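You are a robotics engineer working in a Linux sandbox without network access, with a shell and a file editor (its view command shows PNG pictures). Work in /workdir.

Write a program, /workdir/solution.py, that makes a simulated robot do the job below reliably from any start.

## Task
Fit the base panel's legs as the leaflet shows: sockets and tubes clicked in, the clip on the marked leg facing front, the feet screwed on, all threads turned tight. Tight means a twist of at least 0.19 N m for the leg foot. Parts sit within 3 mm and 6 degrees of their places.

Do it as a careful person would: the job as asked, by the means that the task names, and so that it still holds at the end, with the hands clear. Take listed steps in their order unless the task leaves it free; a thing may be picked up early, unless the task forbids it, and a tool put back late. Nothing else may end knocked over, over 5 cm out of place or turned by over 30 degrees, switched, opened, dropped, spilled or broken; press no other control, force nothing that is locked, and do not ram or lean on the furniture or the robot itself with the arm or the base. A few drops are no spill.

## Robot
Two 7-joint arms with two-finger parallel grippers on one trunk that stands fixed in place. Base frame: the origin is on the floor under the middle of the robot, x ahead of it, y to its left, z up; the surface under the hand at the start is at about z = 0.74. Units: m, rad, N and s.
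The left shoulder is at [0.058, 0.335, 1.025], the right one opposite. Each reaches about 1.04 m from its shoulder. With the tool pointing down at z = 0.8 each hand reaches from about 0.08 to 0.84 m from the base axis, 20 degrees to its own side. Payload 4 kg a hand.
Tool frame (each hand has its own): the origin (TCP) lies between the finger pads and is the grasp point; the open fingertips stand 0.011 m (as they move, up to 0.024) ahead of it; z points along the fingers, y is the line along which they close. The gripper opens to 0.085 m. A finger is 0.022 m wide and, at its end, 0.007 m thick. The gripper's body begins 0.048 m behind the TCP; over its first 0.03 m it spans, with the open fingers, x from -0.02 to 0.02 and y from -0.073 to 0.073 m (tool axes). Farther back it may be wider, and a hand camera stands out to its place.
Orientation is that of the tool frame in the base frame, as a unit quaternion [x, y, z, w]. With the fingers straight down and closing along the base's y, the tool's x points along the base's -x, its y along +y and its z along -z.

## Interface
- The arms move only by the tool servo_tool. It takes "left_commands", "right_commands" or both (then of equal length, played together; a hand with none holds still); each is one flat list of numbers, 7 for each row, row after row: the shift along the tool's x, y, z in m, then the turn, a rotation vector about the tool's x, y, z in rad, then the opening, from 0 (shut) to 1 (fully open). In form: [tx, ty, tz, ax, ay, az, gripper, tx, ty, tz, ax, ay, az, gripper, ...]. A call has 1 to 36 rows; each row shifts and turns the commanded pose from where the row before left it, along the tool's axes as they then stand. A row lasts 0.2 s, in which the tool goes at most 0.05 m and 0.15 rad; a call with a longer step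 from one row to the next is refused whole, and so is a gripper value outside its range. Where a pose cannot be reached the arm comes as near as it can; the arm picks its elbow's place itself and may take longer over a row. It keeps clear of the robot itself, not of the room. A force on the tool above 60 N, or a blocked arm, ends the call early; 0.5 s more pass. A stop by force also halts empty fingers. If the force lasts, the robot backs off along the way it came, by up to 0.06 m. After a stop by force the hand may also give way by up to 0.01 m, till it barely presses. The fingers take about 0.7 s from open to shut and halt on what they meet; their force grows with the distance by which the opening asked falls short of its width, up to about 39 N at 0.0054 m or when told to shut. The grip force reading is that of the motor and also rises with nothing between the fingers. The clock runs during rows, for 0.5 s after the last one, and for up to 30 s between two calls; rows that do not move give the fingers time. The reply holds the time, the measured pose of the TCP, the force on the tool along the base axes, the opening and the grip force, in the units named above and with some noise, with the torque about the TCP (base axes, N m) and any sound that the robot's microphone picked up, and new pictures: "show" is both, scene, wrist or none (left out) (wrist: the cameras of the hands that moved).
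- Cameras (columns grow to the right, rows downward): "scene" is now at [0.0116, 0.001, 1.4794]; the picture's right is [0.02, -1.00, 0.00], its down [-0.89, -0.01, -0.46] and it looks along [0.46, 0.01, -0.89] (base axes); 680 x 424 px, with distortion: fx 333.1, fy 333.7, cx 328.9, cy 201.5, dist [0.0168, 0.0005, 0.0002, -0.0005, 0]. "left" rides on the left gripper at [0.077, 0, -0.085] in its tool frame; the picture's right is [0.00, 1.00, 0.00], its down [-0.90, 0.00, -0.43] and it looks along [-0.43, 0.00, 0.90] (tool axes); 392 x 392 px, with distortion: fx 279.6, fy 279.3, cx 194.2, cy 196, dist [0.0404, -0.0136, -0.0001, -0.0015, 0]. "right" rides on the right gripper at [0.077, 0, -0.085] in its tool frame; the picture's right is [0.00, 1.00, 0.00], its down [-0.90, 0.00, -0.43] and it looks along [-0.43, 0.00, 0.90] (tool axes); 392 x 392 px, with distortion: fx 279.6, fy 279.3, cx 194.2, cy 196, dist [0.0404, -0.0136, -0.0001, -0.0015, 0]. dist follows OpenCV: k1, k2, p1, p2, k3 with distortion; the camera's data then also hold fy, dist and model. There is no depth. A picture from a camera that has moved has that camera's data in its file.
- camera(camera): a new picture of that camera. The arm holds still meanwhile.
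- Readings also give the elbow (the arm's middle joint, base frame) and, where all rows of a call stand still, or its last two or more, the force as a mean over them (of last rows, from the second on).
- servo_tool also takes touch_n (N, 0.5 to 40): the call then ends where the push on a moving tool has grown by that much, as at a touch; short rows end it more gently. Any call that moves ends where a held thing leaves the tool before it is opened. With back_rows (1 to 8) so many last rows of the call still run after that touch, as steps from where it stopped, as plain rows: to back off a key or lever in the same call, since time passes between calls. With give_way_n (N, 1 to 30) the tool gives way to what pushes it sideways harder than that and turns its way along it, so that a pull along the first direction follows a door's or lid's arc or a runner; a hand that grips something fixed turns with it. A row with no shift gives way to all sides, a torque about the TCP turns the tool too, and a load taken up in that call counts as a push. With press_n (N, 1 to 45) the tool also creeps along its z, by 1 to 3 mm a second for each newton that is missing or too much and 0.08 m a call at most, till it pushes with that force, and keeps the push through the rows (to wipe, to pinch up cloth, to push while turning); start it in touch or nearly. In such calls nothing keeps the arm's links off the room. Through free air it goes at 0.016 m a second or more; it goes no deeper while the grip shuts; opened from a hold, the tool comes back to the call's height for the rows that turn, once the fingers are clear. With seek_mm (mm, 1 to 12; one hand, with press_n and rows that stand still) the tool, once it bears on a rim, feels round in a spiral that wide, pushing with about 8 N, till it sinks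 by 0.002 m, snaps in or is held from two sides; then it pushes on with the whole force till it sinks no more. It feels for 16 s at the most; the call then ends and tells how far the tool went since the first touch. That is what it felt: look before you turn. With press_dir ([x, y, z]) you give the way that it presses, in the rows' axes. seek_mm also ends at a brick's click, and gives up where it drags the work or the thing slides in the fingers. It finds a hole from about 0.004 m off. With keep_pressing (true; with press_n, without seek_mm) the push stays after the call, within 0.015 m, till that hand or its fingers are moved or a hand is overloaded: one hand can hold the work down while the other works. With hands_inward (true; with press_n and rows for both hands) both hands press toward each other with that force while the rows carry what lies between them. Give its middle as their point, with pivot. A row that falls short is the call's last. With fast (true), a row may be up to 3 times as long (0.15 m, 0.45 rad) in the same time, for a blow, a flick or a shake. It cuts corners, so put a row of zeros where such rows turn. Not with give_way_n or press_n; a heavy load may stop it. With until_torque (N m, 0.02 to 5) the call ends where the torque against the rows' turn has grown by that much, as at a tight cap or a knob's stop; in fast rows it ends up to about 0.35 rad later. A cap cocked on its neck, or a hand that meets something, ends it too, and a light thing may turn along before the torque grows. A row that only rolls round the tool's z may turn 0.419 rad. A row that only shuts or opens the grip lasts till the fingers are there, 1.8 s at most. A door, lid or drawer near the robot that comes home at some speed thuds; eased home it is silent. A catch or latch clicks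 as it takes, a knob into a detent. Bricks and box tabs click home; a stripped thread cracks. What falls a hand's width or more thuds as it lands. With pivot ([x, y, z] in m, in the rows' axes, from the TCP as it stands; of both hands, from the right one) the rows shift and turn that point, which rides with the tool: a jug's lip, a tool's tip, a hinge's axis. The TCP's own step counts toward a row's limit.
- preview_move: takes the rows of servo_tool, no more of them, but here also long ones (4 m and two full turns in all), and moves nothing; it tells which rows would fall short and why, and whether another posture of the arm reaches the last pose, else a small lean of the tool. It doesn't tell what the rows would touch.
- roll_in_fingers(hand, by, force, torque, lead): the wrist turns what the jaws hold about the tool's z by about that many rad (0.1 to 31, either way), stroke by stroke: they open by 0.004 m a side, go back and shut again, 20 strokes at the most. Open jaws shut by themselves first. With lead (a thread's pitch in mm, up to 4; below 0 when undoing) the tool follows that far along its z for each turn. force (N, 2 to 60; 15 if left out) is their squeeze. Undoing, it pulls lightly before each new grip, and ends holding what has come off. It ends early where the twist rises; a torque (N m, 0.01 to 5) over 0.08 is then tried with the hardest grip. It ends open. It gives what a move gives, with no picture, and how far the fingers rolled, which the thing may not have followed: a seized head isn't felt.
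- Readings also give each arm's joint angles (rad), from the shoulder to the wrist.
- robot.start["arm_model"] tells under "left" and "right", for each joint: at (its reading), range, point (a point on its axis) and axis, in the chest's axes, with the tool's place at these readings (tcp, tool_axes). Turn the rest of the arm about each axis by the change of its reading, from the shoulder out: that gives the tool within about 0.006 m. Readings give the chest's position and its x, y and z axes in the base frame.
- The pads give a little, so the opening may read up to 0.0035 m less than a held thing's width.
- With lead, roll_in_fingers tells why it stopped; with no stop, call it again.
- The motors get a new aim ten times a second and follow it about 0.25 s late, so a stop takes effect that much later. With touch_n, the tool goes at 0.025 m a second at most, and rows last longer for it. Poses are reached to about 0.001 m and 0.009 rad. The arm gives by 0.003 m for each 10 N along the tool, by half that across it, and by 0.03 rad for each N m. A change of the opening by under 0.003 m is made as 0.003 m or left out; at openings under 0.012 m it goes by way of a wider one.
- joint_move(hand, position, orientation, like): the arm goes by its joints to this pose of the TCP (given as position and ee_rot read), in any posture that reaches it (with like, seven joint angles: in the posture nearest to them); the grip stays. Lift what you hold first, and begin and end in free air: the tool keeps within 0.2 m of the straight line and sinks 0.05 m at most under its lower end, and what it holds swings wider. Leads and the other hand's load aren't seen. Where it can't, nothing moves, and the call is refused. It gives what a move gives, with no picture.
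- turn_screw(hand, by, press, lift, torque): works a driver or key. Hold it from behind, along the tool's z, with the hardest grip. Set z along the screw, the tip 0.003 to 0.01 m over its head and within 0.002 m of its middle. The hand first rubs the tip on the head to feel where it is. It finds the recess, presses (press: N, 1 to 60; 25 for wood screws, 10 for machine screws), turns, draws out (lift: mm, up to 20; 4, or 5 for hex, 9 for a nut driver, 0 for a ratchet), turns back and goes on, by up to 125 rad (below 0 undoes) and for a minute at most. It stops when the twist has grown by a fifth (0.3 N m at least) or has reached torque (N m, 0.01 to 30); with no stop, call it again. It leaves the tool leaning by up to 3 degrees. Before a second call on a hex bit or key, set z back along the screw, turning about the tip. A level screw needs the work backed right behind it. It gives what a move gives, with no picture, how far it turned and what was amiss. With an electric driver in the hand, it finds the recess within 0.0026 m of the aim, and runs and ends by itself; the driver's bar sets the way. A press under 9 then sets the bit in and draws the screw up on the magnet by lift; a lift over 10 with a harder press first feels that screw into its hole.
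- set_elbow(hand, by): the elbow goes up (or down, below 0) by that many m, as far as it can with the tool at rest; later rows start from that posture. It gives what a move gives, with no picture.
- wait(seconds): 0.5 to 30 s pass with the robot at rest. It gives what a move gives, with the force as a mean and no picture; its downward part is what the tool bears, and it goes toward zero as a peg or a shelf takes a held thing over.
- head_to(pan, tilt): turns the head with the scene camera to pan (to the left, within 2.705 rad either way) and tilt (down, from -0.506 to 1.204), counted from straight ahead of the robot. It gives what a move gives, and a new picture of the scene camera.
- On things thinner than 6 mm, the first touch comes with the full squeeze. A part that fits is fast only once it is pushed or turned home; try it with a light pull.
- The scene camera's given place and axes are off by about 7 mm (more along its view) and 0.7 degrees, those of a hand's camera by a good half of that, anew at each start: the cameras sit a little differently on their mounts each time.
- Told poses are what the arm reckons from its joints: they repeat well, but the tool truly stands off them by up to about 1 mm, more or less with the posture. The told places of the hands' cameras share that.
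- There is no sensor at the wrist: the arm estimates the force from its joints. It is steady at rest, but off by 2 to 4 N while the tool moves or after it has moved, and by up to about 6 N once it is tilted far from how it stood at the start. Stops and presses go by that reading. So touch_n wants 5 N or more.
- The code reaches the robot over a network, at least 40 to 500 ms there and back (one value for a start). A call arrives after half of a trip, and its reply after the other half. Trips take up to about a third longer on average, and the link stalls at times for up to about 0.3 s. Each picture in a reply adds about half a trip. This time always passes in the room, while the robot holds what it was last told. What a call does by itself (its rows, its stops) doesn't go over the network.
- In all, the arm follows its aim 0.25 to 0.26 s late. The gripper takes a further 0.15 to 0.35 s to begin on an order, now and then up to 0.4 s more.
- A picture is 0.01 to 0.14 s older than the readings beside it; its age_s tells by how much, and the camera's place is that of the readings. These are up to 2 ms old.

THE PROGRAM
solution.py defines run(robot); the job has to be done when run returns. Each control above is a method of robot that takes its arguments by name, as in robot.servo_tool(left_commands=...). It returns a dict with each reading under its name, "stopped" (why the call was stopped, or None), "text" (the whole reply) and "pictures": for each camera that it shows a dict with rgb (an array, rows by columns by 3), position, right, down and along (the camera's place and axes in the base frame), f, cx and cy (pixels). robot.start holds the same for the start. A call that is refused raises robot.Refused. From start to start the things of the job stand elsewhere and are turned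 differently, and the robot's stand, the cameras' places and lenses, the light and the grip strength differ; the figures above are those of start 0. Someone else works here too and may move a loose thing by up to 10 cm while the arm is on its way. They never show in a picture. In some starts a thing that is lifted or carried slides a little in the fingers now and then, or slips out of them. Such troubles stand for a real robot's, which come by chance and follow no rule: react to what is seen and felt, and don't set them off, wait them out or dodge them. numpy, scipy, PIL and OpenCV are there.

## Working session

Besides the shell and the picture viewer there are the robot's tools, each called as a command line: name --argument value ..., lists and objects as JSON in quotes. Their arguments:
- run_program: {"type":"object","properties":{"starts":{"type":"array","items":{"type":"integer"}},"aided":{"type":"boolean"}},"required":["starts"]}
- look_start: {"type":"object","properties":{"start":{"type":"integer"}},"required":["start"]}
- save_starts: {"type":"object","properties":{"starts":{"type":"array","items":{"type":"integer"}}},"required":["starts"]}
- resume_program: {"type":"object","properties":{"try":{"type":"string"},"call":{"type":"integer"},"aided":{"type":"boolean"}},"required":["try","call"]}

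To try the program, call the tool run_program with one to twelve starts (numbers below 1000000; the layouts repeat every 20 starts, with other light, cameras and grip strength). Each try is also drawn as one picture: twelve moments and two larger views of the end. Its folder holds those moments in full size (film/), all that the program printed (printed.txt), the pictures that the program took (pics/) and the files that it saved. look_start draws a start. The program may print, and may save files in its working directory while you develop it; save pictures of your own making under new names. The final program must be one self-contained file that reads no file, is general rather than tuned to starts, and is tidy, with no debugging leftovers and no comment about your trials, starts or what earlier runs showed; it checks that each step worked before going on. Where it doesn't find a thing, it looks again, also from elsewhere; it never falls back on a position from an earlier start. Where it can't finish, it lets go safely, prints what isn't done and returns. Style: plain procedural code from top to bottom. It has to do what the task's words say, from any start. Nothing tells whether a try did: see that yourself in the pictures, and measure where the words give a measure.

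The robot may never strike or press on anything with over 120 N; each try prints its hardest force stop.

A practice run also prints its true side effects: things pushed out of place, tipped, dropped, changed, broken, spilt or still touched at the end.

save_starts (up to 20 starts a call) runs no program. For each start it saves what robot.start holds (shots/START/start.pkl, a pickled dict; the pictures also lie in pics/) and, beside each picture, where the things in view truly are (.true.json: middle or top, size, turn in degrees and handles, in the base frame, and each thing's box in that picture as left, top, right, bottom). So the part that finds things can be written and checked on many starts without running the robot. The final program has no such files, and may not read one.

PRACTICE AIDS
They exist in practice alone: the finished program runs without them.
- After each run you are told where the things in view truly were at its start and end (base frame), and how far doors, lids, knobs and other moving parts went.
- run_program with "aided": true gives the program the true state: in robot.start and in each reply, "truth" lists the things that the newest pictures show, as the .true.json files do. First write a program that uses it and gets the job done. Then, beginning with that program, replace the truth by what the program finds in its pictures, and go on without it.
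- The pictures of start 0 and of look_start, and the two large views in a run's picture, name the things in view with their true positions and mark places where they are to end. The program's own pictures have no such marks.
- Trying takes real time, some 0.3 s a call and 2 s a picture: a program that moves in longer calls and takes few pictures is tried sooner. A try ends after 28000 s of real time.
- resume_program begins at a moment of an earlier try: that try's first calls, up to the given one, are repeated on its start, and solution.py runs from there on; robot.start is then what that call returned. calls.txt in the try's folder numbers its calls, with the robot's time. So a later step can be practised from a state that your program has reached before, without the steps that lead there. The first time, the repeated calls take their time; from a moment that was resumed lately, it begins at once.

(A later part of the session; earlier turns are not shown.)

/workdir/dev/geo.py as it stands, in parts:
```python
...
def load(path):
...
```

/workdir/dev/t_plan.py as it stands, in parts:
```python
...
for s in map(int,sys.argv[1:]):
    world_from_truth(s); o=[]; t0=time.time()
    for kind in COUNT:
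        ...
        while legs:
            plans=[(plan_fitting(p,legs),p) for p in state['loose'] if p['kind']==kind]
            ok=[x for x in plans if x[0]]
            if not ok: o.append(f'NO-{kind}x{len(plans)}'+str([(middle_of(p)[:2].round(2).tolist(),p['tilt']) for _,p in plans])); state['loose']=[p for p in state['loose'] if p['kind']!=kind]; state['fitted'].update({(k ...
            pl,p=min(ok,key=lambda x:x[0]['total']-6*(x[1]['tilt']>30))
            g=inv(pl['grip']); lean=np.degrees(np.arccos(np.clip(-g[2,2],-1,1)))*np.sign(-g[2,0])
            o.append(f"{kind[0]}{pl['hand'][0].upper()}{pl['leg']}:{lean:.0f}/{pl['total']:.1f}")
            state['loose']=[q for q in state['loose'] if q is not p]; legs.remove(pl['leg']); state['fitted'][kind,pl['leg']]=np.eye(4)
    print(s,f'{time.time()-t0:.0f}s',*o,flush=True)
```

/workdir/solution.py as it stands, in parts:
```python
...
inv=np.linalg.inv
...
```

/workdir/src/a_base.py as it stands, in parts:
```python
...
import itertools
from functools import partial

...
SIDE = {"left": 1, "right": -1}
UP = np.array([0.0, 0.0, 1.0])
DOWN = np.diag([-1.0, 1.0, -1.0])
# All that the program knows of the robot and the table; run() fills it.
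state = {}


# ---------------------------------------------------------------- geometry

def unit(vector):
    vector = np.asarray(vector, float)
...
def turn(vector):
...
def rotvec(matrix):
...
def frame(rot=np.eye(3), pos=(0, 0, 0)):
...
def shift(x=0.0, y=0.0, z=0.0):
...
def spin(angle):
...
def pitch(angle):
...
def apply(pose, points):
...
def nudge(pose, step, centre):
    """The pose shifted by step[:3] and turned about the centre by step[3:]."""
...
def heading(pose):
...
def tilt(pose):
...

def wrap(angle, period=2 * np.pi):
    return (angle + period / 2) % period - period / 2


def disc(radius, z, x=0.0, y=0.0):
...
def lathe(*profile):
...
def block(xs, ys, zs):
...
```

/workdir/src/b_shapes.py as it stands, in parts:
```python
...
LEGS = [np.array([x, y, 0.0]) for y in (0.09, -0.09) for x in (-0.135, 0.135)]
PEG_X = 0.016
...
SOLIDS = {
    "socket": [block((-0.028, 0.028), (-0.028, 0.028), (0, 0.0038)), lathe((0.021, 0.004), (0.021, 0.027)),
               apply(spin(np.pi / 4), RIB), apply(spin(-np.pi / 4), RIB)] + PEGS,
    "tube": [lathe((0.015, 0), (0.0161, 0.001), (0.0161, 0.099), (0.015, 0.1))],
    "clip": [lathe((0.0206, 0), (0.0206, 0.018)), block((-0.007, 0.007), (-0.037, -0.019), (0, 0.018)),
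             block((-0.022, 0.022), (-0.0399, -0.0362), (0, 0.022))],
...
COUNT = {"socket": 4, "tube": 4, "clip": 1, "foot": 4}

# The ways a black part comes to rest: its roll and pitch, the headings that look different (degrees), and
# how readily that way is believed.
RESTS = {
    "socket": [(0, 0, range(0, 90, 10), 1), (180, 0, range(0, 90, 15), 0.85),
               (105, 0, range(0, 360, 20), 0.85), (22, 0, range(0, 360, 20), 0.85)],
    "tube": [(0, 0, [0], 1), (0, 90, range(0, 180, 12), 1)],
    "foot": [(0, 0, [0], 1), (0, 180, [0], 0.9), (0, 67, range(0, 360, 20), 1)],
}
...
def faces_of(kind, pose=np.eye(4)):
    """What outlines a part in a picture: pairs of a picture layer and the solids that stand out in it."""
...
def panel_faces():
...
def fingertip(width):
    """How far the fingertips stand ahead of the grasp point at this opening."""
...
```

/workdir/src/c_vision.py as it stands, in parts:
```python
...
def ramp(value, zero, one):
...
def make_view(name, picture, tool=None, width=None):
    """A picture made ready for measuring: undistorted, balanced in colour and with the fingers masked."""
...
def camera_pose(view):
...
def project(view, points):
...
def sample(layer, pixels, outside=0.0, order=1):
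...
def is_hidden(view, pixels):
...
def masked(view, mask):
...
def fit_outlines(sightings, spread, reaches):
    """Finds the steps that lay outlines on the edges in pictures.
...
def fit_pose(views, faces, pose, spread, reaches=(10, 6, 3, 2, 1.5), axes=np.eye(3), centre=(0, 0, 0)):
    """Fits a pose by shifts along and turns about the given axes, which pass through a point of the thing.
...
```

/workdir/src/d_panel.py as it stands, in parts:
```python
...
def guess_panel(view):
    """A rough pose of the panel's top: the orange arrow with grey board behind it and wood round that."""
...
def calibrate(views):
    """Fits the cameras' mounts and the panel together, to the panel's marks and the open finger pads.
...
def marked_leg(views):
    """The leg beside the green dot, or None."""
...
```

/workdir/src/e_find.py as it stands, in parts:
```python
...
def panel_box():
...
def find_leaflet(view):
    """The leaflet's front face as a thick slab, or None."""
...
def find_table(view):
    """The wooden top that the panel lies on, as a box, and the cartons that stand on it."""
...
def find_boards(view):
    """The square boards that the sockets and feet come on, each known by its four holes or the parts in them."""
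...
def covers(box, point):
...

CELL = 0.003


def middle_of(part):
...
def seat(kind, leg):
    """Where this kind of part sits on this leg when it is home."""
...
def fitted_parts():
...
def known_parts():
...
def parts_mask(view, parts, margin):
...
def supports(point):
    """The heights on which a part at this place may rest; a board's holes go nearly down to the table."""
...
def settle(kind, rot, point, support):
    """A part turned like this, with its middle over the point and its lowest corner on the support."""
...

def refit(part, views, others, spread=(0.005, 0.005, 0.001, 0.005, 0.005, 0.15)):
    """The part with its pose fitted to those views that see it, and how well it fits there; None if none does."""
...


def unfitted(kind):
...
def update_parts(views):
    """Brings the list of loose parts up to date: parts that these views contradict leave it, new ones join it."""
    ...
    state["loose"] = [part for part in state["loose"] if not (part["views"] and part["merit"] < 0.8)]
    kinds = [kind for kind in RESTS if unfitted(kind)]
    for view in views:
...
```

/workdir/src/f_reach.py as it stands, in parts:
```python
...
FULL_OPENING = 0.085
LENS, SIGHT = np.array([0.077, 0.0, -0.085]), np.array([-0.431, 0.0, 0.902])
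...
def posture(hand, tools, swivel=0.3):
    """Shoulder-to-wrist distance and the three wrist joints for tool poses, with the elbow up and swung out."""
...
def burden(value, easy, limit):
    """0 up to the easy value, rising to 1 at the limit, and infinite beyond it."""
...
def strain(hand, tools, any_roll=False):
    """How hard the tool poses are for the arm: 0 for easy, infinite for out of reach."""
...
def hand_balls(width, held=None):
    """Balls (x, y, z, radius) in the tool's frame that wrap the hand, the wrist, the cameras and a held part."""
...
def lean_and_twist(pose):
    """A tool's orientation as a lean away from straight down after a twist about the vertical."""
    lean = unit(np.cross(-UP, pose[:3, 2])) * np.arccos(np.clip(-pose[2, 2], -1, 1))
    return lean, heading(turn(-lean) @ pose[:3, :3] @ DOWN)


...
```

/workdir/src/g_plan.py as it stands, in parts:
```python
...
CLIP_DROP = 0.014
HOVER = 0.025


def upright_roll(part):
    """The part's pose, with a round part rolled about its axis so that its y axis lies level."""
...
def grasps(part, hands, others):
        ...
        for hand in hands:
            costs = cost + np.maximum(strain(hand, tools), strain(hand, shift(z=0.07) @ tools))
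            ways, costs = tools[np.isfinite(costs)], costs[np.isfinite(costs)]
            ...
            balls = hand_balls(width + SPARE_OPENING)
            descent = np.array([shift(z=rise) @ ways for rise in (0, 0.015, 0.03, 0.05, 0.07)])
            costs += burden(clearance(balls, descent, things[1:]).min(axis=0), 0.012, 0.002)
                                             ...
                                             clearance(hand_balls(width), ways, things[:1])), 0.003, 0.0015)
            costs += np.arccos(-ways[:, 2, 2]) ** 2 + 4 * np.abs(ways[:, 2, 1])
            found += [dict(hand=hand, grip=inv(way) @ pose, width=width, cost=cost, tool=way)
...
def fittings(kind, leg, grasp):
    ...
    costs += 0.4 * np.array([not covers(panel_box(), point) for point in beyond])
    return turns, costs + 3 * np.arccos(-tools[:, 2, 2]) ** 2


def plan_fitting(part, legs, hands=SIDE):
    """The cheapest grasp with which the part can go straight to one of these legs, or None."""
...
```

View /workdir/v/a.png

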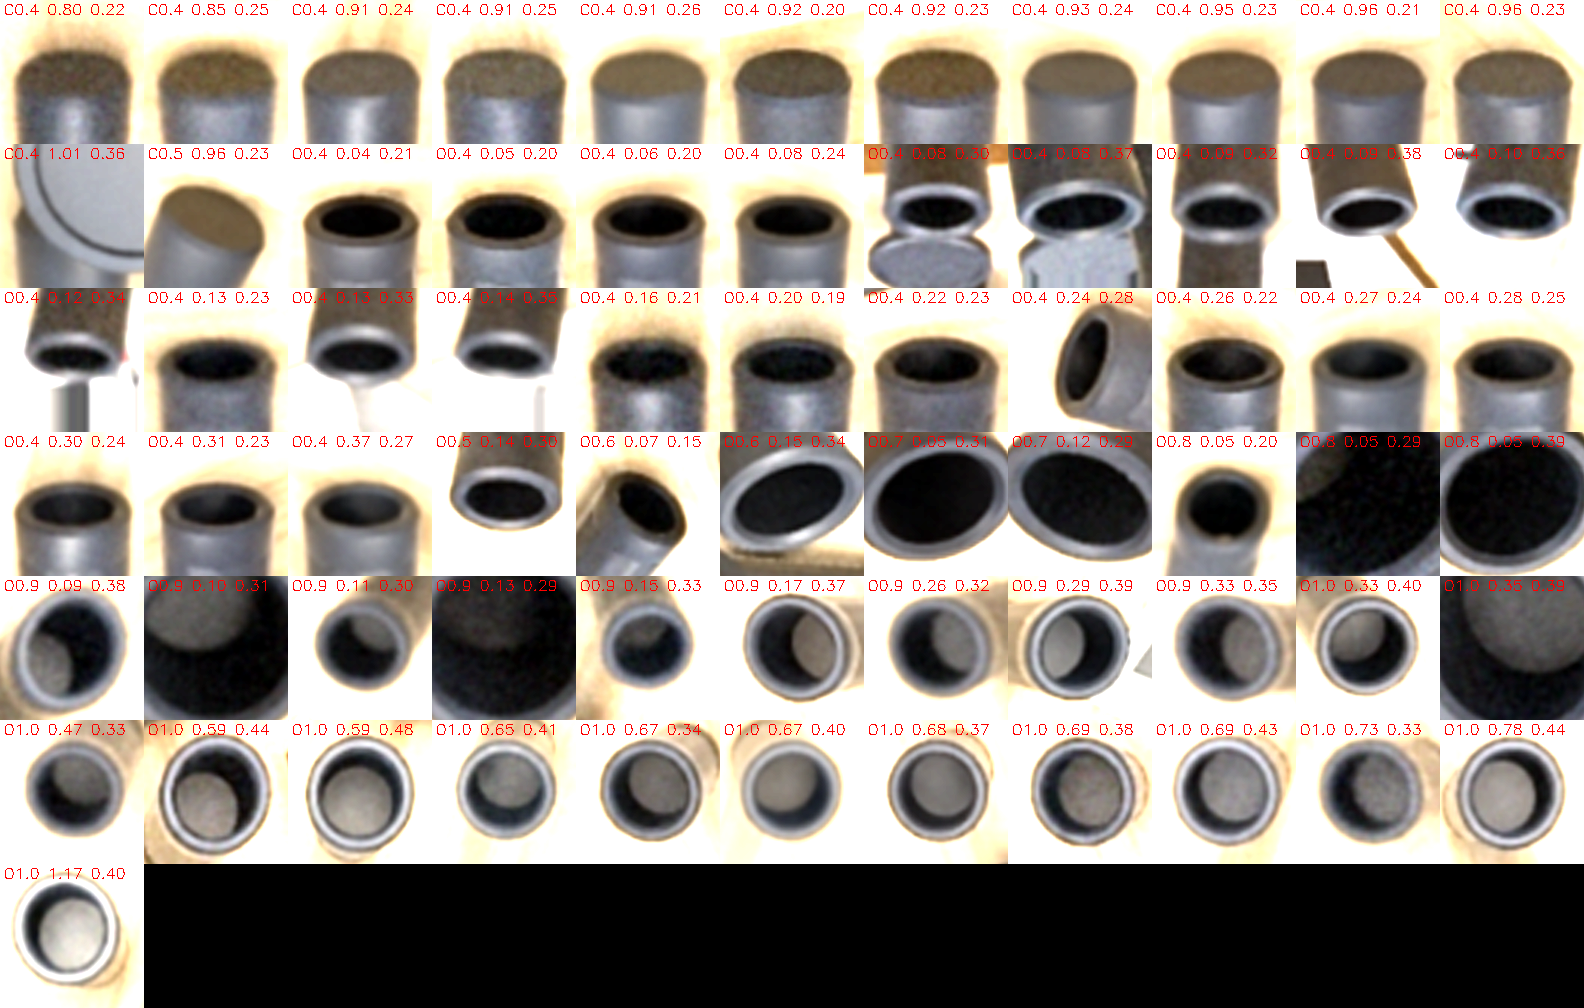

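```bash
cd /workdir; python - <<'E'
import re
def sub(f,a,b,n=1):
    s=open(f).read(); assert a in s,(f,a); open(f,'w').write(s.replace(a,b) if n==0 else s.replace(a,b,n))
sub('src/a_base.py','''def wrap(angle''','''def slant(tools):
    """How far the fingers point away from straight down."""
    return np.arccos(np.clip(-tools[..., 2, 2], -1, 1))


def apart(first, second):
    """The distance and the angle between two poses."""
    step = inv(first) @ second
    return norm(step[..., :3, 3], axis=-1), norm(rotvec(step[..., :3, :3]), axis=-1)


def wrap(angle''')
sub('src/a_base.py','''state = {}
''','''state = {}


class Setback(Exception):
    """A step has not worked; the job goes on after a new look at the table."""
''')
sub('src/f_reach.py','np.arccos(np.clip(-pose[2, 2], -1, 1))','slant(pose)')
sub('src/g_plan.py','np.arccos(-ways[:, 2, 2])','slant(ways)')
sub('src/g_plan.py','np.arccos(-tools[:, 2, 2])','slant(tools)')
sub('src/b_shapes.py','''    "foot": [(0, 0, [0], 1), (0, 180''','''    "clip": [(0, 0, range(0, 360, 15), 1)],
    "foot": [(0, 0, [0], 1), (0, 180''')
sub('src/b_shapes.py','The ways a black part','The ways a part')
sub('src/e_find.py','[kind for kind in RESTS if unfitted(kind)]','[kind for kind in COUNT if kind != "clip" and unfitted(kind)]')
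s=open('src/g_plan.py').read()
s=s[:s.index('def plan_fitting')]+'''def free_spots(hand, others):
    """Level places with room around them, on the table or on the panel, the handiest first."""
    spots = block(np.arange(0.28, 0.6, 0.03), np.arange(-0.48, 0.49, 0.03), (0,))
    spots[:, 2] = [supports(spot)[0] for spot in spots]
    rings = np.vstack([disc(radius, 0.01)[::2] for radius in (0.01, 0.04, 0.07)])
    free = clearance(np.c_[rings, np.full(len(rings), 0.006)], frame(pos=spots), obstacles(others)) > 0.002
    level = [all(covers(state["top"], edge) and covers(panel_box(), edge) == covers(panel_box(), spot)
                 for edge in spot + disc(0.07, 0)[::6]) for spot in spots]
    spots = spots[free & level]
    return spots[np.argsort(norm(spots[:, :2] - (0.42, 0.2 * SIDE[hand]), axis=1))][:40:4]


def restings(kind, grasp, spots, others):
    """The poses in which this grasp can put the part down, with costs that favour an easy next grasp."""
    poses = []
    for roll, lean, _, _ in RESTS[kind]:
        rest = settle(kind, Rotation.from_euler("xy", (roll, lean), degrees=True).as_matrix(), np.zeros(3), 0)
        rolled = rest @ spin(np.radians(np.arange(0, 360, {"socket": 180, "clip": 360}.get(kind, 5))))
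        tools = rolled @ inv(grasp["grip"])
        best = np.argmin(tools[:, 2, 2] + 3 * np.abs(tools[:, 2, 1]))
        if tools[best, 2, 2] < -0.4:
            poses += [shift(*spot) @ turned @ rolled[best] for spot in spots for turned in spin(np.arange(12) * np.pi / 6)]
    if not poses:
        return [None], np.array([np.inf])
    poses = np.array(poses)
    tools, tilts = poses @ inv(grasp["grip"]), np.arccos(np.clip(poses[:, 2, 2], -1, 1))
    costs = placing_costs(grasp["hand"], tools, grasp["width"], APPROACH, obstacles(others)[2:])
    costs += 0.2 * burden(clearance(hand_balls(grasp["width"]), tools, obstacles([])[:2]), 0.003, 0.0015)
    halfway = frame(turn(unit(np.cross(UP, poses[:, :3, 2])) * np.minimum(tilts / 2, 0.9)[:, None]) @ DOWN, poses[:, :3, 3])
    return poses, costs + slant(tools) ** 2 + 2 * tilts + np.minimum(strain(grasp["hand"], halfway, any_roll=True), 3)


def choose_grasp(part, legs, hands, near=None):
    """The cheapest grasp with which the part can go straight to one of these legs, or None.

    Where there is none, or only an awkward one, the grasp is for putting the part down in a better way, and
    has no leg. A grasp near a given tool pose is preferred.
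    """
    kind, others = part["kind"], [other for other in known_parts() if other is not part]
    options = grasps(part, hands, others)
    for grasp in options:
        grasp["cost"] += 0.6 * (grasp["hand"] != state["hand"]) + (0 if near is None else np.dot((20, 2), apart(near, grasp["tool"])))
    options.sort(key=lambda grasp: grasp["cost"])
    best = dict(total=np.inf)
    for grasp in options:
        lean = slant(grasp["grip"])
        if grasp["width"] == HOLDS[kind][0][2] and lean < 1.65 and grasp["cost"] + 3 * lean ** 2 < best["total"]:
            for leg in legs:
                total = grasp["cost"] + fittings(kind, leg, grasp)[1].min()
                best = dict(grasp, leg=leg, total=total) if total < best["total"] else best
    if best["total"] > AWKWARD:
        spots = {hand: free_spots(hand, others) for hand in hands}
        for grasp in options[:300:5]:
            total = DETOUR + grasp["cost"]
            if total < best["total"]:
                total += restings(kind, grasp, spots[grasp["hand"]], others)[1].min()
            best = dict(grasp, leg=None, total=total) if total < best["total"] else best
    return best if np.isfinite(best["total"]) else None
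'''
s=s.replace('HOVER = 0.025\n','HOVER = 0.025\nAPPROACH = 0.07\nAWKWARD, DETOUR = 4.5, 2.0\n').replace('shift(z=0.07) @ tools','shift(z=APPROACH) @ tools').replace('for rise in (0, 0.015, 0.03, 0.05, 0.07)','for rise in (0, 0.015, 0.03, 0.05, APPROACH)')
open('src/g_plan.py','w').write(s)
E
cat > src/h_move.py <<'E'
# ---------------------------------------------------------------- moving; one hand works while the other is parked

PARKED_JOINTS = [-1.3, 0.1, -0.4, 1.75, 0.0, 1.3, 1.7]
GIVE = 0.0003  # m that the arm gives for each N


def call(control, **arguments):
    robot = state["robot"]
    try:
        reply = getattr(robot, control)(**arguments)
    except robot.Refused as refusal:
        raise Setback(f"{control} was refused ({refusal})") from None
    state["reading"].update(reply)
    state["clicked"] |= "heard: snap" in reply["text"]
    return reply


def reading(name):
    return np.asarray(state["reading"][f"{state['hand']}_{name}"])


def tool_pose():
    return frame(Rotation.from_quat(reading("ee_rot")).as_matrix(), reading("position"))


def balls_now():
    return hand_balls(state["held"]["width"] if state["held"] else state["opening"], state["held"])


def play(poses, **options):
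    """Leads the tool through the poses, a row each. Returns why it stopped early, or None."""
    for first in range(0, len(poses), 36):
        chain = np.concatenate([[state["aim"]], poses[first:first + 36]])
        steps = inv(chain[:-1]) @ chain[1:]
        rows = np.c_[steps[:, :3, 3], rotvec(steps[:, :3, :3]), np.full(len(steps), min(state["opening"] / FULL_OPENING, 1))]
        stopped = call("servo_tool", **{state["hand"] + "_commands": rows.ravel().tolist()}, **options)["stopped"]
        distance, angle = apart(chain[-1], tool_pose())
        state["aim"] = tool_pose() if stopped or distance > 0.004 or angle > 0.03 else chain[-1]
        if state["held"] and reading("grip_width") < state["held"]["width"] - 0.015:
            kind, state["held"] = state["held"]["kind"], None
            raise Setback(f"the {kind} has slipped out of the fingers")
        if stopped:
            return stopped
    return None


def set_grip(width):
    state["opening"] = min(width, FULL_OPENING)
    play([state["aim"]])


def slide(goal, step=0.025, **options):
    """Moves the tool straight to the goal and lets it come to rest. Returns why it stopped early, or None."""
    return play(np.concatenate([glide(state["aim"], goal, step=step), [goal]]), **options)


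def rise(height, step=0.025):
    slide(within_reach(state["hand"], np.array([shift(z=height) @ state["aim"]]))[0], step)


def trim(goal):
    """Brings the measured pose of the tool to the goal; the joints' friction leaves it a little off."""
    state["aim"] = tool_pose()
    slide(goal)


def go(goal):
    """Takes the tool to the goal through free air."""
    for _ in range(3):
        route = find_route(state["hand"], state["aim"], goal, reading("joint angles")[6], balls_now())
        if route is None:
            raise Setback("there is no free way for the hand")
        play(np.concatenate([glide(a, b, step=0.048) for a, b in zip([state["aim"], *route], [*route, goal])]))
        distance, angle = apart(goal, tool_pose())
        if distance < 0.003 and angle < 0.025:
            return
    raise Setback("the hand has fallen short of its goal")


def easiest(tools, costs, balls):
    """The cheapest of these tool poses among those that are in reach and in free air."""
    costs = costs + strain(state["hand"], tools) + burden(clearance(balls, tools, obstacles()), 0.03, 0.008)
    if not np.isfinite(costs.min()):
        raise Setback("the hand has no room there")
    return tools[costs.argmin()]


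def park():
    """Takes the working hand out of the way, to the robot's side."""
    side = SIDE[state["hand"]]
    rest = shift(0.27, 0.62 * side, 1.08) @ spin(np.radians(120) * side) @ frame(DOWN)
    if state["top"] is not None:
        go(rest)
    call("joint_move", hand=state["hand"], position=rest[:3, 3].tolist(),
         orientation=Rotation.from_matrix(rest[:3, :3]).as_quat().tolist(), like=PARKED_JOINTS)
    state["hand"] = None


def use_hand(hand):
    if hand != state["hand"]:
        if state["hand"]:
            park()
        state["hand"] = hand
        state.update(aim=tool_pose(), opening=FULL_OPENING)


E
cat > src/i_look.py <<'E'
# ---------------------------------------------------------------- looking

def look():
    hand = state["hand"]
    return make_view(hand, call("camera", camera=hand)["pictures"][hand], tool_pose(), float(reading("grip_width")))


def look_over_table():
    if state["hand"]:
        park()
    return make_view("scene", call("camera", camera="scene")["pictures"]["scene"])


def look_at(target, bearings, dip=25, distance=0.22):
    """A view of the target along one of these bearings, about that many degrees off the vertical."""
    options = block(np.atleast_1d(bearings), np.radians((0, -20, 20, -45, 45)), np.radians((0, -10, 10)))
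    options = np.vstack([np.c_[options, np.full(len(options), extra)] for extra in (0, 0.05)])
    bearing, swerve, nod, extra = options.T
    tools = (shift(*target) @ spin(bearing + swerve) @ pitch(np.arctan2(-SIGHT[0], SIGHT[2]) - np.radians(dip) - nod)
             @ frame(DOWN, (0, 0, 0)) @ frame(pos=-LENS - np.outer(distance + extra, SIGHT)))
    sight = [(*LENS + SIGHT * along, 0.002) for along in np.arange(0.04, distance - 0.075, 0.02)]
    costs = 2 * np.abs(swerve) + 3 * np.abs(nod) + 8 * extra + 0.15 * apart(state["aim"], tools)[1]
    go(easiest(tools, costs, np.vstack([balls_now(), sight])))
    return look()


def looks_at(stations):
    """The views from those of these stations that the hand can get to."""
    views = []
    for station in stations:
        with suppress(Setback):
            views.append(look_at(*station))
    return views


def sweep(places):
    side = SIDE[state["hand"]]
    return looks_at(((x, y, state["table"] + 0.02), np.radians(70) * side, 15, 0.36) for x, y in places)


def find_panel(scene):
    """Finds the panel in a picture of the scene camera; a panel that has not moved keeps its finer pose."""
    guess = guess_panel(scene)
    if state["panel"] is not None:
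        options = [state["panel"]] + ([] if guess is None else [guess])
        options = [fit_panel([scene], option, 0.01, (10, 6, 3, 2, 1.5)) for option in options]
        pose = max(options, key=lambda option: option[1])[0]
        if np.dot((1, 0.15), apart(pose, state["panel"])) > 0.003:
            state["panel"] = pose
    elif guess is not None:
        state["panel"] = fit_pose([scene], panel_faces(), guess, [0.02, 0.02, 0, 0, 0, 0.1])[0]


def map_table(scene, views=()):
    leaflet = find_leaflet(scene)
    state["furniture"] = [leaflet] if leaflet else []
    state["top"], cartons = find_table(scene)
    state["furniture"] += cartons
    update_parts([scene, *views])
    state["boards"] = find_boards(scene)


def first_survey():
    """Finds the panel and the parts, and with the panel as a gauge, how the three cameras sit on their mounts."""
    for pan, nod in ((0, 1.05), (0, 0.85), (0.4, 1.0), (-0.4, 1.0)):
        call("head_to", pan=pan, tilt=nod)
        scene = look_over_table()
        find_panel(scene)
        if state["panel"] is not None:
            break
    else:
        raise Setback("the panel is not in sight")
    map_table(scene)
    middle, gauges, views = state["panel"][:3, 3], [scene], []
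    for hand in sorted(SIDE, key=lambda hand: sum(SIDE[hand] * middle_of(part)[1] > 0 for part in state["loose"] if part["kind"] == "socket")):
        use_hand(hand)
        side = SIDE[hand]
        views += sweep((x, middle[1] + 0.35 * side) for x in (0.33, 0.55))
        corner = min(apply(state["panel"], LEGS), key=lambda leg: norm(leg[:2] - (0.36, 0.12 * side)))
        gauges += looks_at([(middle, np.radians(90) * side, 10, 0.4)]
                           + [(corner, np.radians(bearing) * side, dip) for bearing, dip in ((190, 25), (100, 35), (10, 25))])
    share = calibrate([masked(view, parts_mask(view, state["loose"], 8)) for view in gauges])
    state["marked"] = marked_leg(gauges[::-1])
    if share < 0.4 or state["marked"] is None or len(state["mounts"]) < 3:
        state.update(mounts={}, panel=None, loose=[])
        raise Setback("the pictures of the panel don't agree")
    map_table(scene, views + gauges[1:])


def survey(kind, thorough):
    """Looks the table over again; if asked, or if a part of this kind is missing, from the hands too."""
    scene = look_over_table()
    find_panel(scene)
    map_table(scene)
    for hand, side in SIDE.items():
        if thorough or sum(part["kind"] == kind for part in state["loose"]) < unfitted(kind):
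            use_hand(hand)
            views = sweep((x, y * side) for y, xs in ((0.5, (0.3, 0.58)), (0.3, (0.62, 0.3)), (0.08, (0.3, 0.52))) for x in xs)
            update_parts([scene, *views])


def fit_panel(views, pose, spread, reaches):
    """Fits the panel's place on the table to its marks and the parts on it. Also returns how many points fit."""
    def moved(steps):
        return nudge(pose, np.r_[steps[:2], 0, 0, 0, steps[2]], pose[:3, 3])

    def seen(steps, view):
        return inv(camera_pose(view)) @ moved(steps)

    parts = [dict(part, pose=pose @ inv(state["panel"]) @ part["pose"]) for part in fitted_parts()]
    legs = [apply(inv(pose) @ part["pose"], solid) for part in parts if part["kind"] != "clip"
            for solid in SOLIDS[part["kind"]] if solid[:, 2].min() >= 0]
    sightings = []
    for view in views:
        view = masked(view, parts_mask(view, state["loose"] + held_parts(view), 4))
        sightings += [(masked(view, parts_mask(view, parts, 4)), panel_faces(), partial(seen, view=view)),
                      (view, [("black", legs)], partial(seen, view=view))]
    steps, share, count = fit_outlines(sightings, (spread, spread, 6 * spread), reaches)
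    return moved(steps), count * ramp(share, 0.2, 0.5)


def track_panel(view):
    """Follows the panel, which lies loose and shifts a little as it is worked on."""
    pose, count = max((fit_panel([view], state["panel"], *way) for way in
                       ((0.002, (4, 3, 2, 1.5)), (0.01, (24, 16, 10, 6, 3, 2, 1.5)))), key=lambda fit: fit[1])
    if count < 30:
        raise Setback("the panel is not where it was")
    state["panel"] = pose


def see_seat(view, kind, leg):
    """The seat of this kind of part on this leg, measured on what is there to take it."""
    track_panel(view)
    own = [part for part in fitted_parts() if part["leg"] == leg and part["kind"] != "clip"]
    others = [part for part in known_parts() if part.get("leg") != leg or part["kind"] == "clip"]
    view, home = masked(view, parts_mask(view, others + held_parts(view), 4)), seat(kind, leg)
    solids = [apply(inv(home) @ part["pose"], solid) for part in own for solid in SOLIDS[part["kind"]] if solid[:, 2].min() >= 0]
    solids = solids or [disc(0.005, 0, x) for x in (-PEG_X, PEG_X)]
    return fit_pose([view], [("black", solids)], home, (0.001, 0.001, 0, 0, 0, 0), (3, 2, 1.5))[0]


def held_parts(view):
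    held = state["held"]
    return [dict(kind=held["kind"], pose=view["tool"] @ held["grip"])] if held and view["tool"] is not None else []


def see_grip(view):
    """Measures how the held part sits in the fingers; it may have slid or turned."""
    held, tool = state["held"], view["tool"]
    kind, pose = held["kind"], tool @ held["grip"]
    view = masked(view, parts_mask(view, [part for part in known_parts() if part["kind"] != "clip"], 2))
    pads = apply(inv(held["grip"]), [(0, 0, 0.008)])[0]
    twist = 0.005 if kind == "clip" else 0.05
    fits = [fit_pose([view], faces_of(kind, pose), pose, np.array([0.001, 0.0003, 0.001, 0.005, 0.015, twist]) * (loose, 1, loose, 1, loose, 1),
                     reaches, tool[:3, :3], pads) for loose, reaches in ((1, (6, 4, 3, 2, 1.5)), (6, (20, 14, 10, 6, 3, 2, 1.5)))]
    pose, share, count = fits[1] if fits[1][2] > 1.15 * fits[0][2] else fits[0]
    if count > 15:
        held["grip"] = inv(tool) @ pose


def is_closed_on_top(view, pose):
    """Whether the view shows that the tube's closed end is the one that its pose takes for the open one."""
    eye = apply(inv(pose), [camera_pose(view)[:3, 3]])[0]
    end = 0.1 * (eye[2] > 0.05)
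    bore, rim = (project(view, apply(pose, lathe(*rings))) for rings in (((0.004, end), (0.008, end)), ((0.0137, end),)))
    bore, rim = bore[~is_hidden(view, bore)], rim[~is_hidden(view, rim)]
    if abs(eye[2] - 0.05) - 0.05 < 0.3 * norm(eye - (0, 0, end)) or len(bore) < 60 or len(rim) < 20:
        return None
    is_open = np.percentile(-sample(view["black"], bore), 20) < 0.55 * np.median(-sample(view["black"], rim))
    return is_open != (end > 0)


def locate(part, views):
    """The loose part as these views show it, if it still stands about where it stood."""
    update_parts(views)
    found = [other for other in state["loose"] if other["kind"] == part["kind"] and norm(middle_of(other) - middle_of(part)) < 0.04]
    found = min(found, key=lambda other: norm(middle_of(other) - middle_of(part)), default=None)
    if found is not None:
        others = [other for other in known_parts() if other is not found]
        found.update(refit(found, views, others, (0.003, 0.003, 0.002, 0.04, 0.04, 0.1) if len(views) > 1 else RESTING) or {})
        check = refit(found, views[-1:], others, (0.0005, 0.0005, 0.0005, 0.005, 0.005, 0.005))
        if check is not None and check["merit"] > 0.5:
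            if part["kind"] == "tube" and is_closed_on_top(views[0], found["pose"]):
                found["pose"] = found["pose"] @ shift(z=0.1) @ pitch(np.pi)
            return found
    raise Setback(f"the {part['kind']} is not where it was")


def see_pegs(view, place):
    """Sets the held socket's pegs, and those of its neighbours, along the holes that it has left in its board."""
    def darkness(pose):
        holes = project(view, apply(pose, np.vstack([disc(0.002, 0, x) for x in (-PEG_X, PEG_X)])))
        return np.median(sample(view["black"], holes))

    if darkness(place @ spin(np.pi / 2)) > darkness(place) + 0.1:
        place, state["held"]["grip"] = place @ spin(np.pi / 2), state["held"]["grip"] @ spin(np.pi / 2)
    for part in state["loose"]:
        if part["kind"] == "socket" and tilt(part["pose"]) < 0.1 and abs(wrap(heading(part["pose"]) - heading(place), np.pi)) > np.pi / 4:
            part["pose"] = part["pose"] @ spin(np.pi / 2)


E
cat > src/j_act.py <<'E'
# ---------------------------------------------------------------- taking and putting down

def close_on(kind, grasp):
    """Comes down on a part from above its grasp pose and shuts the fingers on it."""
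    set_grip(grasp["width"] + SPARE_OPENING)
    slide(shift(z=0.035) @ grasp["tool"])
    trim(shift(z=0.03) @ grasp["tool"])
    if slide(grasp["tool"], 0.005, touch_n=8) and apart(grasp["tool"], tool_pose())[0] > 0.004:
        raise Setback(f"the fingers have met something on their way to the {kind}")
    set_grip(0)
    if abs(reading("grip_width") - grasp["width"]) > 0.004:
        set_grip(grasp["width"] + SPARE_OPENING)
        raise Setback(f"the fingers have missed the {kind}")
    state["held"] = dict(grasp, kind=kind, grip=inv(tool_pose()) @ grasp["tool"] @ grasp["grip"])


def let_go():
    width, state["held"] = state["held"]["width"], None
    set_grip(width + SPARE_OPENING)


def take(part, legs, grasp):
    """Looks at a part from the side and from above, lifts it and sees how it sits in the fingers."""
    def regrasp(near):
        found = choose_grasp(part, legs, [state["hand"]], near)
        if found is None:
            raise Setback(f"the {kind} can't be gripped where it is")
        return found

    kind = part["kind"]
    use_hand(grasp["hand"])
    state["opening"] = FULL_OPENING
    if kind == "tube" and np.sin(tilt(part["pose"])) > 0.7:
        axis = np.arctan2(part["pose"][1, 2], part["pose"][0, 2])
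        views = [look_at(middle_of(part), (axis, axis + np.pi), 45, 0.24)]
    else:
        views = [look_at(middle_of(part), lean_and_twist(grasp["tool"])[1] + np.radians((-80, 80)), 30)]
    part = locate(part, views)
    grasp = regrasp(None)
    go(shift(z=APPROACH) @ grasp["tool"])
    views.append(look())
    part = locate(part, views)
    grasp = regrasp(grasp["tool"])
    if np.dot((1, 0.05), apart(shift(z=APPROACH) @ grasp["tool"], state["aim"])) > 0.015:
        go(shift(z=APPROACH) @ grasp["tool"])
    close_on(kind, grasp)
    state["loose"] = [other for other in state["loose"] if other is not part]
    rise(0.1 if kind == "socket" else APPROACH, 0.015)
    view = look()
    see_grip(view)
    if kind == "socket" and tilt(part["pose"]) < 0.1:
        see_pegs(view, part["pose"])


def put_down():
    """Lays the held part on a free spot, as upright and as handy for the next grasp as may be."""
    held, others = state["held"], known_parts()
    poses, costs = restings(held["kind"], held, free_spots(state["hand"], others), others)
    if not np.isfinite(costs.min()):
        raise Setback(f"there is no place to put the {held['kind']} down")
    tool = poses[costs.argmin()] @ inv(held["grip"])
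    go(shift(z=0.04) @ tool)
    slide(shift(z=0.012) @ tool)
    slide(shift(z=-0.004) @ tool, 0.003, touch_n=6)
    state["loose"].append(dict(kind=held["kind"], pose=poses[costs.argmin()], merit=1, odds=1, views=0))
    let_go()
    rise(APPROACH)


# ---------------------------------------------------------------- fitting

# How far above its seat a part may stand when it has found its way in but is not yet pressed or screwed home.
ENTERED = {"socket": 0.006, "tube": 0.012, "clip": 0.05, "foot": 0.019}


def height_over(home):
    return (tool_pose() @ state["held"]["grip"])[2, 3] - home[2, 3]


def press(force, rows, **options):
    """Pushes the held part straight down, then takes the load off again."""
    down = tool_pose()[:3, :3].T @ -UP
    play([state["aim"]] * rows, press_n=force, press_dir=down.tolist(), **options)
    state["aim"] = tool_pose()
    play([shift(z=GIVE * max(reading("ft_force")[2], 0)) @ state["aim"]] * 2)
    state["aim"] = tool_pose()


def set_in(leg, twist):
    """Lowers the held part onto its leg, turned by the twist. Returns whether it has found its way in."""
    held = state["held"]
    kind, mouth = held["kind"], MOUTH_HEIGHT[held["kind"]]
    tool = seat(kind, leg) @ spin(twist) @ inv(held["grip"])
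    aside = -unit(tool[:3, 0] * (1, 1, 0))
    offsets = np.array([out * aside + (mouth + up) * UP for out, up in ((0.05, 0.03), (0.05, 0.05), (0.03, 0.06), (0, 0.1), (0, 0.04))])
    go(easiest(frame(pos=offsets) @ tool, np.array([0, 0.4, 0.8, 1.2, 3]), balls_now()))
    view = look()
    see_grip(view)
    home = see_seat(view, kind, leg)
    tool = home @ spin(twist) @ inv(held["grip"])
    go(shift(z=mouth + 0.016) @ tool)
    trim(shift(z=mouth + 0.005) @ tool)
    state["clicked"] = False
    lowest = shift(z=CLIP_DROP if kind == "clip" else -0.003) @ tool
    slide(lowest, 0.003, touch_n=7)
    if height_over(home) > ENTERED[kind]:
        press(10, 3, seek_mm=4)
        if kind == "clip" and height_over(home) < mouth - 0.004:
            slide(shift(z=lowest[2, 3] - state["aim"][2, 3]) @ state["aim"], 0.003, touch_n=7)
    if height_over(home) < ENTERED[kind]:
        return True
    rise(mouth + HOVER - height_over(home), 0.01)
    return False


def grip_upright(kind, leg):
    """Takes the part that stands in this leg again, with the fingers straight down."""
    point, depth, width, step, _ = HOLDS[kind][0]
    height, view = state["fitted"][kind, leg][2, 3], look()
    home = see_seat(view, kind, leg) @ shift(z=height)
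    tools = home @ shift(*point) @ spin(np.radians(np.arange(0, 360, step))) @ frame(DOWN) @ shift(z=depth - fingertip(width))
    things = obstacles([part for part in known_parts() if part.get("leg") != leg])[2:]
    costs = placing_costs(state["hand"], tools, width, APPROACH, things) + 0.1 * apart(state["aim"], tools)[1]
    tool = tools[costs.argmin()]
    go(shift(z=APPROACH) @ tool)
    close_on(kind, dict(hand=state["hand"], tool=tool, grip=inv(tool) @ home, width=width))


def click_home():
    for force in (30, 45):
        if not state["clicked"]:
            press(force, 10)
    if not state["clicked"]:
        raise Setback(f"the {state['held']['kind']} has not clicked in")


THREAD_PITCH = 0.004
TIGHT = 0.35


def roll_room(direction):
    """How far the hand can roll about the leg before its wrist or something on the table is in the way."""
    angles = np.arange(0, 2.75 - direction * SIDE[state["hand"]] * reading("joint angles")[6], 0.05)
    things = state["furniture"]
    blocked = clearance(hand_balls(FULL_OPENING), state["aim"] @ spin(direction * angles), things) < 0.008
    return max(angles[~np.maximum.accumulate(blocked)], default=0.0)


def screw_home(leg):
    """Turns the held foot in, stroke by stroke, and slowly at the end, till it is tight."""
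    held, home = state["held"], seat("foot", leg)
    for _ in range(14):
        to_go = height_over(home) / THREAD_PITCH * 2 * np.pi
        room = roll_room(1)
        if room < 0.5:
            let_go()
            back = roll_room(-1)
            play(state["aim"] @ spin(-np.linspace(0, back, int(back / 0.4) + 2)[1:]))
            set_grip(0)
            state["held"] = held
            continue
        fast = to_go > 3
        angles = np.arange(0, min(room, to_go - 2) if fast else room, 0.14 if fast else 0.04)[1:]
        lead = frame(pos=np.outer(angles * THREAD_PITCH / (2 * np.pi), UP))
        if play(state["aim"] @ spin(angles) @ lead, until_torque=TIGHT) and height_over(home) < 0.003:
            return
    raise Setback("the foot has not come tight")


def fit(legs):
    """Fits the held part to the handiest of these legs, or puts it down if it can't go to any."""
    held = state["held"]
    kind = held["kind"]
    for attempt in range(5):
        if kind == "socket" and attempt in (2, 4):
            held["grip"] = held["grip"] @ spin(np.pi / 2)
        cost, leg, twist = min((cost + 0.5 * (leg != held["leg"]), leg, twist) for leg in legs for twist, cost in zip(*fittings(kind, leg, held)))
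        if held["leg"] is None or not np.isfinite(cost):
            return put_down()
        held["leg"] = leg
        if set_in(leg, twist):
            break
    else:
        raise Setback(f"the {kind} does not go in")
    state["fitted"][kind, leg] = shift(z=0 if kind == "clip" else height_over(seat(kind, leg)))
    if kind != "clip" and slant(state["aim"]) > 0.25 and not state["clicked"]:
        let_go()
        rise(APPROACH)
        grip_upright(kind, leg)
    if kind == "foot":
        screw_home(leg)
    elif kind != "clip":
        click_home()
    state["fitted"][kind, leg] = np.eye(4)
    let_go()
    rise(APPROACH + 0.02)
    track_panel(look())


E
cat > src/z_run.py <<'E'
# ---------------------------------------------------------------- the job

def open_legs(kind):
    return [leg for leg in ([state["marked"]] if kind == "clip" else range(4)) if (kind, leg) not in state["fitted"]]


def fit_next(kind):
    """Fits one more part of this kind; the ones that lie awkwardly go first, while there is a choice of legs."""
    legs = open_legs(kind)
    plans = [(choose_grasp(part, legs, list(SIDE)), part) for part in state["loose"] if part["kind"] == kind]
    plans = [(grasp, part) for grasp, part in plans if grasp is not None]
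    if not plans:
        raise Setback(f"no {kind} is in sight and in reach")
    grasp, part = min(plans, key=lambda plan: plan[0]["total"] - 6 * (plan[0]["leg"] is not None and tilt(plan[1]["pose"]) > 0.5))
    take(part, legs, grasp)
    fit(legs)


def back_off():
    """Gets the working hand empty and clear after a setback."""
    if state["hand"]:
        if state["held"]:
            put_down()
        state["opening"] = max(state["opening"], 0.05)
        rise(APPROACH)


def run(robot):
    state.update(robot=robot, reading=dict(robot.start), chest=np.array(robot.start["chest position"]), table=0.74,
                 mounts={}, casts={}, panel=None, top=None, marked=None, furniture=[], boards=[], loose=[], fitted={},
                 hand=None, held=None, clicked=False)
    for hand in SIDE:
        use_hand(hand)
        slide(shift(-0.08, 0, 1.1 - state["aim"][2, 3]) @ state["aim"])
    first_survey()
    setbacks = 0
    for kind in COUNT:
        while open_legs(kind) and setbacks < 6:
            try:
                fit_next(kind)
            except Setback as setback:
                print(f"Setback: {setback}.")
                setbacks += 1
                back_off()
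                survey(kind, False)
    look_over_table()
E
python - <<'E'
def sub(f,a,b,n=1):
    s=open(f).read(); assert a in s,(f,a); open(f,'w').write(s.replace(a,b) if n==0 else s.replace(a,b,n))
sub('/workdir/src/a_base.py','from functools import partial','from contextlib import suppress\nfrom functools import partial')
sub('/workdir/src/e_find.py','def refit(part, views, others, spread=(0.005, 0.005, 0.001, 0.005, 0.005, 0.15)):','def refit(part, views, others, spread=RESTING):')
sub('/workdir/src/e_find.py','CELL = 0.003\n','CELL = 0.003\nRESTING = (0.005, 0.005, 0.001, 0.005, 0.005, 0.15)  # how far a resting part may shift and turn in a fit\n')
sub('/workdir/src/z_run.py','''        slide(shift(-0.08, 0, 1.1 - state["aim"][2, 3]) @ state["aim"])
''','''        slide(shift(-0.08, 0, 1.1 - state["aim"][2, 3]) @ state["aim"])
    park()
''')
E
cat > dev/debug.py <<'E'


# ================================================================ development logging (not part of the final program)
import pickle as _pk, copy as _cp, time as _tm, base64 as _b64, zlib as _zl, traceback as _tb, sys as _sys
np.set_printoptions(precision=4, suppress=True, linewidth=170)
_D = dict(n=0, log=[], snaps={}, truth=None, out=[])
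def _p(*a):
    _D['out'].append(f"{_D['n']:4d} {state['reading'].get('time',0):6.1f} " + ' '.join(str(x) for x in a))
def _snap(): return _cp.deepcopy({k: v for k, v in state.items() if k not in ('robot', 'reading')})
def _stack():
    return [f.name for f in _tb.extract_stack() if not f.name.startswith(('_', '<')) and f.name in globals() and f.name not in ('call', 'run')]
_call = call
def call(control, **a):
    _D['n'] += 1
    r = _call(control, **a)
    st = _stack()
    if r.get('truth') is not None and control == 'camera': _D['truth'] = r['truth']
    if control == 'camera':
        c = a['camera']
        _D['log'].append(dict(n=_D['n'], stack=st, cam=c, pic={k: v for k, v in r['pictures'][c].items() if k != 'rgb'}, truth=r.get('truth'), state=_snap(),
                              reading={k: v for k, v in state['reading'].items() if k.startswith(('left_', 'right_', 'time'))}))
    elif state['hand']:
        extra = [l for l in r['text'].split('\n') if not l.startswith(('left_', 'right_', 'chest', 'head', 'time', 'left joints', 'right joints'))]
        opt = {k: v for k, v in a.items() if k in ('touch_n', 'press_n', 'seek_mm', 'until_torque')}
        if extra or opt or 'screw_home' in st or 'press' in st:
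            _p('  ', '/'.join(st[-3:-1]), opt, 'p', reading('position'), 'F', reading('ft_force'), 'M', reading('moment'), 'w', reading('grip_width'), 'j7', reading('joint angles')[6], [e[:400] for e in extra])
    return r
def _near(kind, pos):
    c = [t for t in (_D['truth'] or []) if t['name'].endswith(kind)]
    return min(c, key=lambda t: norm(t['centre'] - pos)) if c else None
_REF = {'socket': (0, 0, 0.009), 'tube': (0, 0, 0.05), 'clip': (0, -0.0098, 0.011), 'foot': (0, 0, 0.024)}
def _err(kind, pose, axes=np.eye(3)):
    c = apply(pose, [_REF[kind]])[0]; t = _near(kind, c)
    if t is None: return ''
    return f"err {(axes.T @ (c - t['centre']) * 1e3).round(1)} tilt {np.degrees(tilt(pose)):.1f}/{t['tilt']}" + (f" yaw {np.degrees(wrap(heading(pose) - np.radians(t['yaw']), np.pi * (1 + (kind == 'clip')))):.1f}" if kind in ('socket', 'clip') else '')
def _wrap(name, before=None, after=None):
    f = globals()[name]
    def _w(*a, **k):
        x = before(*a, **k) if before else None
        try: r = f(*a, **k)
        except Setback as e:
            _p('!!', name, e); raise
        if after: after(x, r, *a, **k)
        return r
    globals()[name] = _w
def _fn(kind):
    _D['snaps'][_D['n']] = _snap(); _p('=====', kind, 'loose', ''.join(p['kind'][0] for p in state['loose']), f'cpu {_tm.process_time():.0f}'); _save()
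_wrap('fit_next', _fn)
_wrap('take', lambda part, legs, g: _p('take', g['hand'], middle_of(part), f"tilt {np.degrees(tilt(part['pose'])):.0f} leg {g['leg']} cost {g['total']:.1f}"))
_wrap('locate', None, lambda x, r, part, views: _p('locate', len(views), f"merit {r['merit']:.2f}", _err(r['kind'], r['pose']), 'n', len(state['loose'])))
_wrap('close_on', None, lambda x, r, kind, g: _p('grip', f"slant {np.degrees(slant(g['tool'])):.0f} lean {np.degrees(slant(g['grip'])):.0f} w {reading('grip_width')} f {reading('grip_force')}", (tool_pose() - g['tool'])[:3, 3] * 1e3))
def _sg(x, r, view):
    h = state['held']; d = (h['grip'] @ inv(x))
    _p('see_grip d', ((h['grip'] - x)[:3, 3] * 1e3).round(1), np.degrees(rotvec(d[:3, :3])).round(1), _err(h['kind'], view['tool'] @ h['grip'], view['tool'][:3, :3]))
_wrap('see_grip', lambda view: state['held']['grip'].copy(), _sg)
def _tp(x, r, view):
    t = _near('panel', x[:3, 3]); P = state['panel']
    _p('panel d', ((P - x)[:2, 3] * 1e3).round(1), f'{np.degrees(wrap(heading(P) - heading(x))):.1f}', *(('err', ((P[:2, 3] - t['centre'][:2]) * 1e3).round(1), f"{np.degrees(wrap(heading(P) - np.radians(t['yaw']))):.1f}") if t else ()))
_wrap('track_panel', lambda view: state['panel'].copy(), _tp)
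_wrap('see_seat', None, lambda x, r, view, kind, leg: _p('seat', leg, ((r - seat(kind, leg))[:2, 3] * 1e3).round(1), r[:3, 3]))
def _si(leg, twist): _D['snaps'][_D['n']] = _snap(); _p('set_in', leg, f'{np.degrees(twist):.0f}')
_wrap('set_in', _si, lambda x, r, leg, twist: _p('set_in ->', r, f"h {height_over(seat(state['held']['kind'], leg)) * 1e3:.1f}"))
def _go(x, r, goal):
    q = reading('joint angles'); m = posture(state['hand'], goal); s = SIDE[state['hand']]
    if _D['n'] - x > 2 or abs(wrap(q[6] - m[3])) > 0.5: _p('go calls', _D['n'] - x, 'q', q, 'model', np.round(m, 2))
_wrap('go', lambda goal: _D['n'], _go)
_wrap('calibrate', None, lambda x, r, views: _p('calibrate', len(views), f'{r:.2f}', state['panel'][:3, 3]))
for _n in ('put_down', 'survey', 'grip_upright', 'click_home', 'screw_home', 'look_at', 'back_off'):
    if _n in globals():
        _wrap(_n, None if _n == 'look_at' else (lambda *a, _n=_n, **k: (_D['snaps'].__setitem__(_D['n'], _snap()), _p(_n))))
def _save():
    open('trace.txt', 'w').write('\n'.join(_D['out']) + '\n')
    _pk.dump(dict(log=_D['log'], snaps=_D['snaps']), open('log.pkl', 'wb'))
_run = run
def run(robot):
    try:
        if 'RESUME' in globals():
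            state.update(_pk.loads(_zl.decompress(_b64.b64decode(RESUME))), robot=robot, reading=dict(robot.start)); _D['n'] = RESUME_N
            if 'left_position' not in robot.start: call('wait', seconds=0.5)
            resumed()
        else: _run(robot)
    except Exception:
        _p(_tb.format_exc()); print(_tb.format_exc()[-900:])
    finally:
        _p('end', sorted(state['fitted']), f'cpu {_tm.process_time():.0f}'); _save()
        print('fitted', len(state['fitted']), 't', state['reading']['time'], 'calls', _D['n'])
E
cat > build.py <<'E'
import sys,glob,pickle,zlib,base64
s=''.join(open(f).read().rstrip('\n')+'\n\n\n' for f in sorted(glob.glob('/workdir/src/*.py'))).rstrip('\n')+'\n'
if len(sys.argv)>1:
    s+=open('/workdir/dev/debug.py').read()
    if len(sys.argv)>2:
        n=int(sys.argv[3]); st=pickle.load(open(f'/workdir/runs/{sys.argv[2]}/log.pkl','rb'))['snaps'][n]
        s+=f"RESUME={base64.b64encode(zlib.compress(pickle.dumps(st)))!r}\nRESUME_N={n}\n"+open(sys.argv[4]).read()
compile(s,'solution.py','exec'); open('/workdir/solution.py','w').write(s); print(s.count('\n'),'lines')
E
python build.py d; python -m pyflakes solution.py 2>&1 | head
cd dev; sed -i 's/plan_fitting(p,legs)/choose_grasp(p,legs,list(SIDE))/; s/world_from_truth(s); o=\[\]/world_from_truth(s); state["hand"]="left"; o=[]/' t_plan.py; python - <<'E'
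s=open('t_plan.py').read()
s=s.replace("x[0]['total']-6*(x[1]['tilt']>30))","x[0]['total']-6*(x[1]['tilt']>30 and x[0]['leg'] is not None)); state['hand']=pl['hand']")
s=s.replace("            state['loose']=[q for q in state['loose'] if q is not p]; legs","""            if pl['leg'] is None:
                oth=[q for q in known_parts() if q is not p]; ps,cs=restings(kind,pl,free_spots(pl['hand'],oth),oth); p['pose']=ps[cs.argmin()]; p['tilt']=np.degrees(tilt(p['pose'])); o.append(f"[{p['tilt']:.0f} {middle_of(p)[:2].round(2)}]"); assert len(o)<30,o; continue
            state['loose']=[q for q in state['loose'] if q is not p]; legs""")
open('t_plan.py','w').write(s)
E
export OPENBLAS_NUM_THREADS=1; (python t_plan.py 0 4 10 &  python t_plan.py 11 12 7; wait)
```

```text
1644 lines
python3.13: No module named pyflakes
11 15s sL0:0/0.1 sL1:0/0.1 sL3:6/0.2 sL2:12/0.4 tL2:42/2.8 tL0:0/0.0 tL3:0/0.0 tRNone:90/6.0 [90 [ 0.49 -0.27]] tR1:36/2.6 cL2:0/1.0 fL0:0/0.0 fR1:0/0.6 fR2:0/0.0 fR3:0/0.0
0 15s sL1:0/0.0 sL0:6/0.0 sL3:6/0.0 sL2:12/0.6 tR1:30/3.0 tL0:0/0.6 tL2:-48/3.8 tLNone:-96/5.5 [90 [0.37 0.12]] tLNone:66/4.3 [0 [0.46 0.36]] tL3:0/0.0 cL2:0/0.4 fL0:0/0.0 fL1:-6/0.0 fL2:0/0.1 fL3:-18/0.4
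12 10s sL1:0/0.1 sL3:0/0.1 sL0:6/0.3 sL2:12/0.8 tL1:-48/3.0 tR3:36/3.2 tR0:-48/3.4 tLNone:84/6.1 [90 [0.37 0.12]] tL2:54/4.1 cL2:12/0.6 fL0:0/0.0 fL1:-12/0.2 fR2:0/0.6 fR3:0/0.0
4 11s sL3:0/0.0 sL0:0/0.0 sL2:6/0.0 sL1:12/0.6 tL0:42/3.0 tR1:48/4.3 tR2:-6/0.1 tL3:30/3.4 cL2:0/0.4 fR0:-18/1.6 fR1:0/0.0 fR2:0/0.0 fR3:18/0.4
10 9s sL1:0/0.1 sL3:0/0.1 sL0:12/0.5 sR2:0/0.7 tR1:-42/2.6 tR3:42/2.9 tL0:-54/4.0 tLNone:-96/5.9 [90 [0.49 0.3 ]] tL2:-42/2.8 cL2:0/0.4 fL0:36/3.6 fL1:0/0.0 fL3:-12/0.3 fR2:0/0.6
7 15s sL1:0/0.0 sL3:0/0.0 sL0:6/0.0 sL2:6/0.1 tL0:42/3.9 tL2:0/0.0 tL3:0/0.0 tL1:-18/0.4 cL2:12/0.2 fL0:-36/3.5 fR1:0/0.6 fR2:0/0.0 fRNone:72/6.1 [67 [ 0.55 -0.24]] fR3:48/2.3
```

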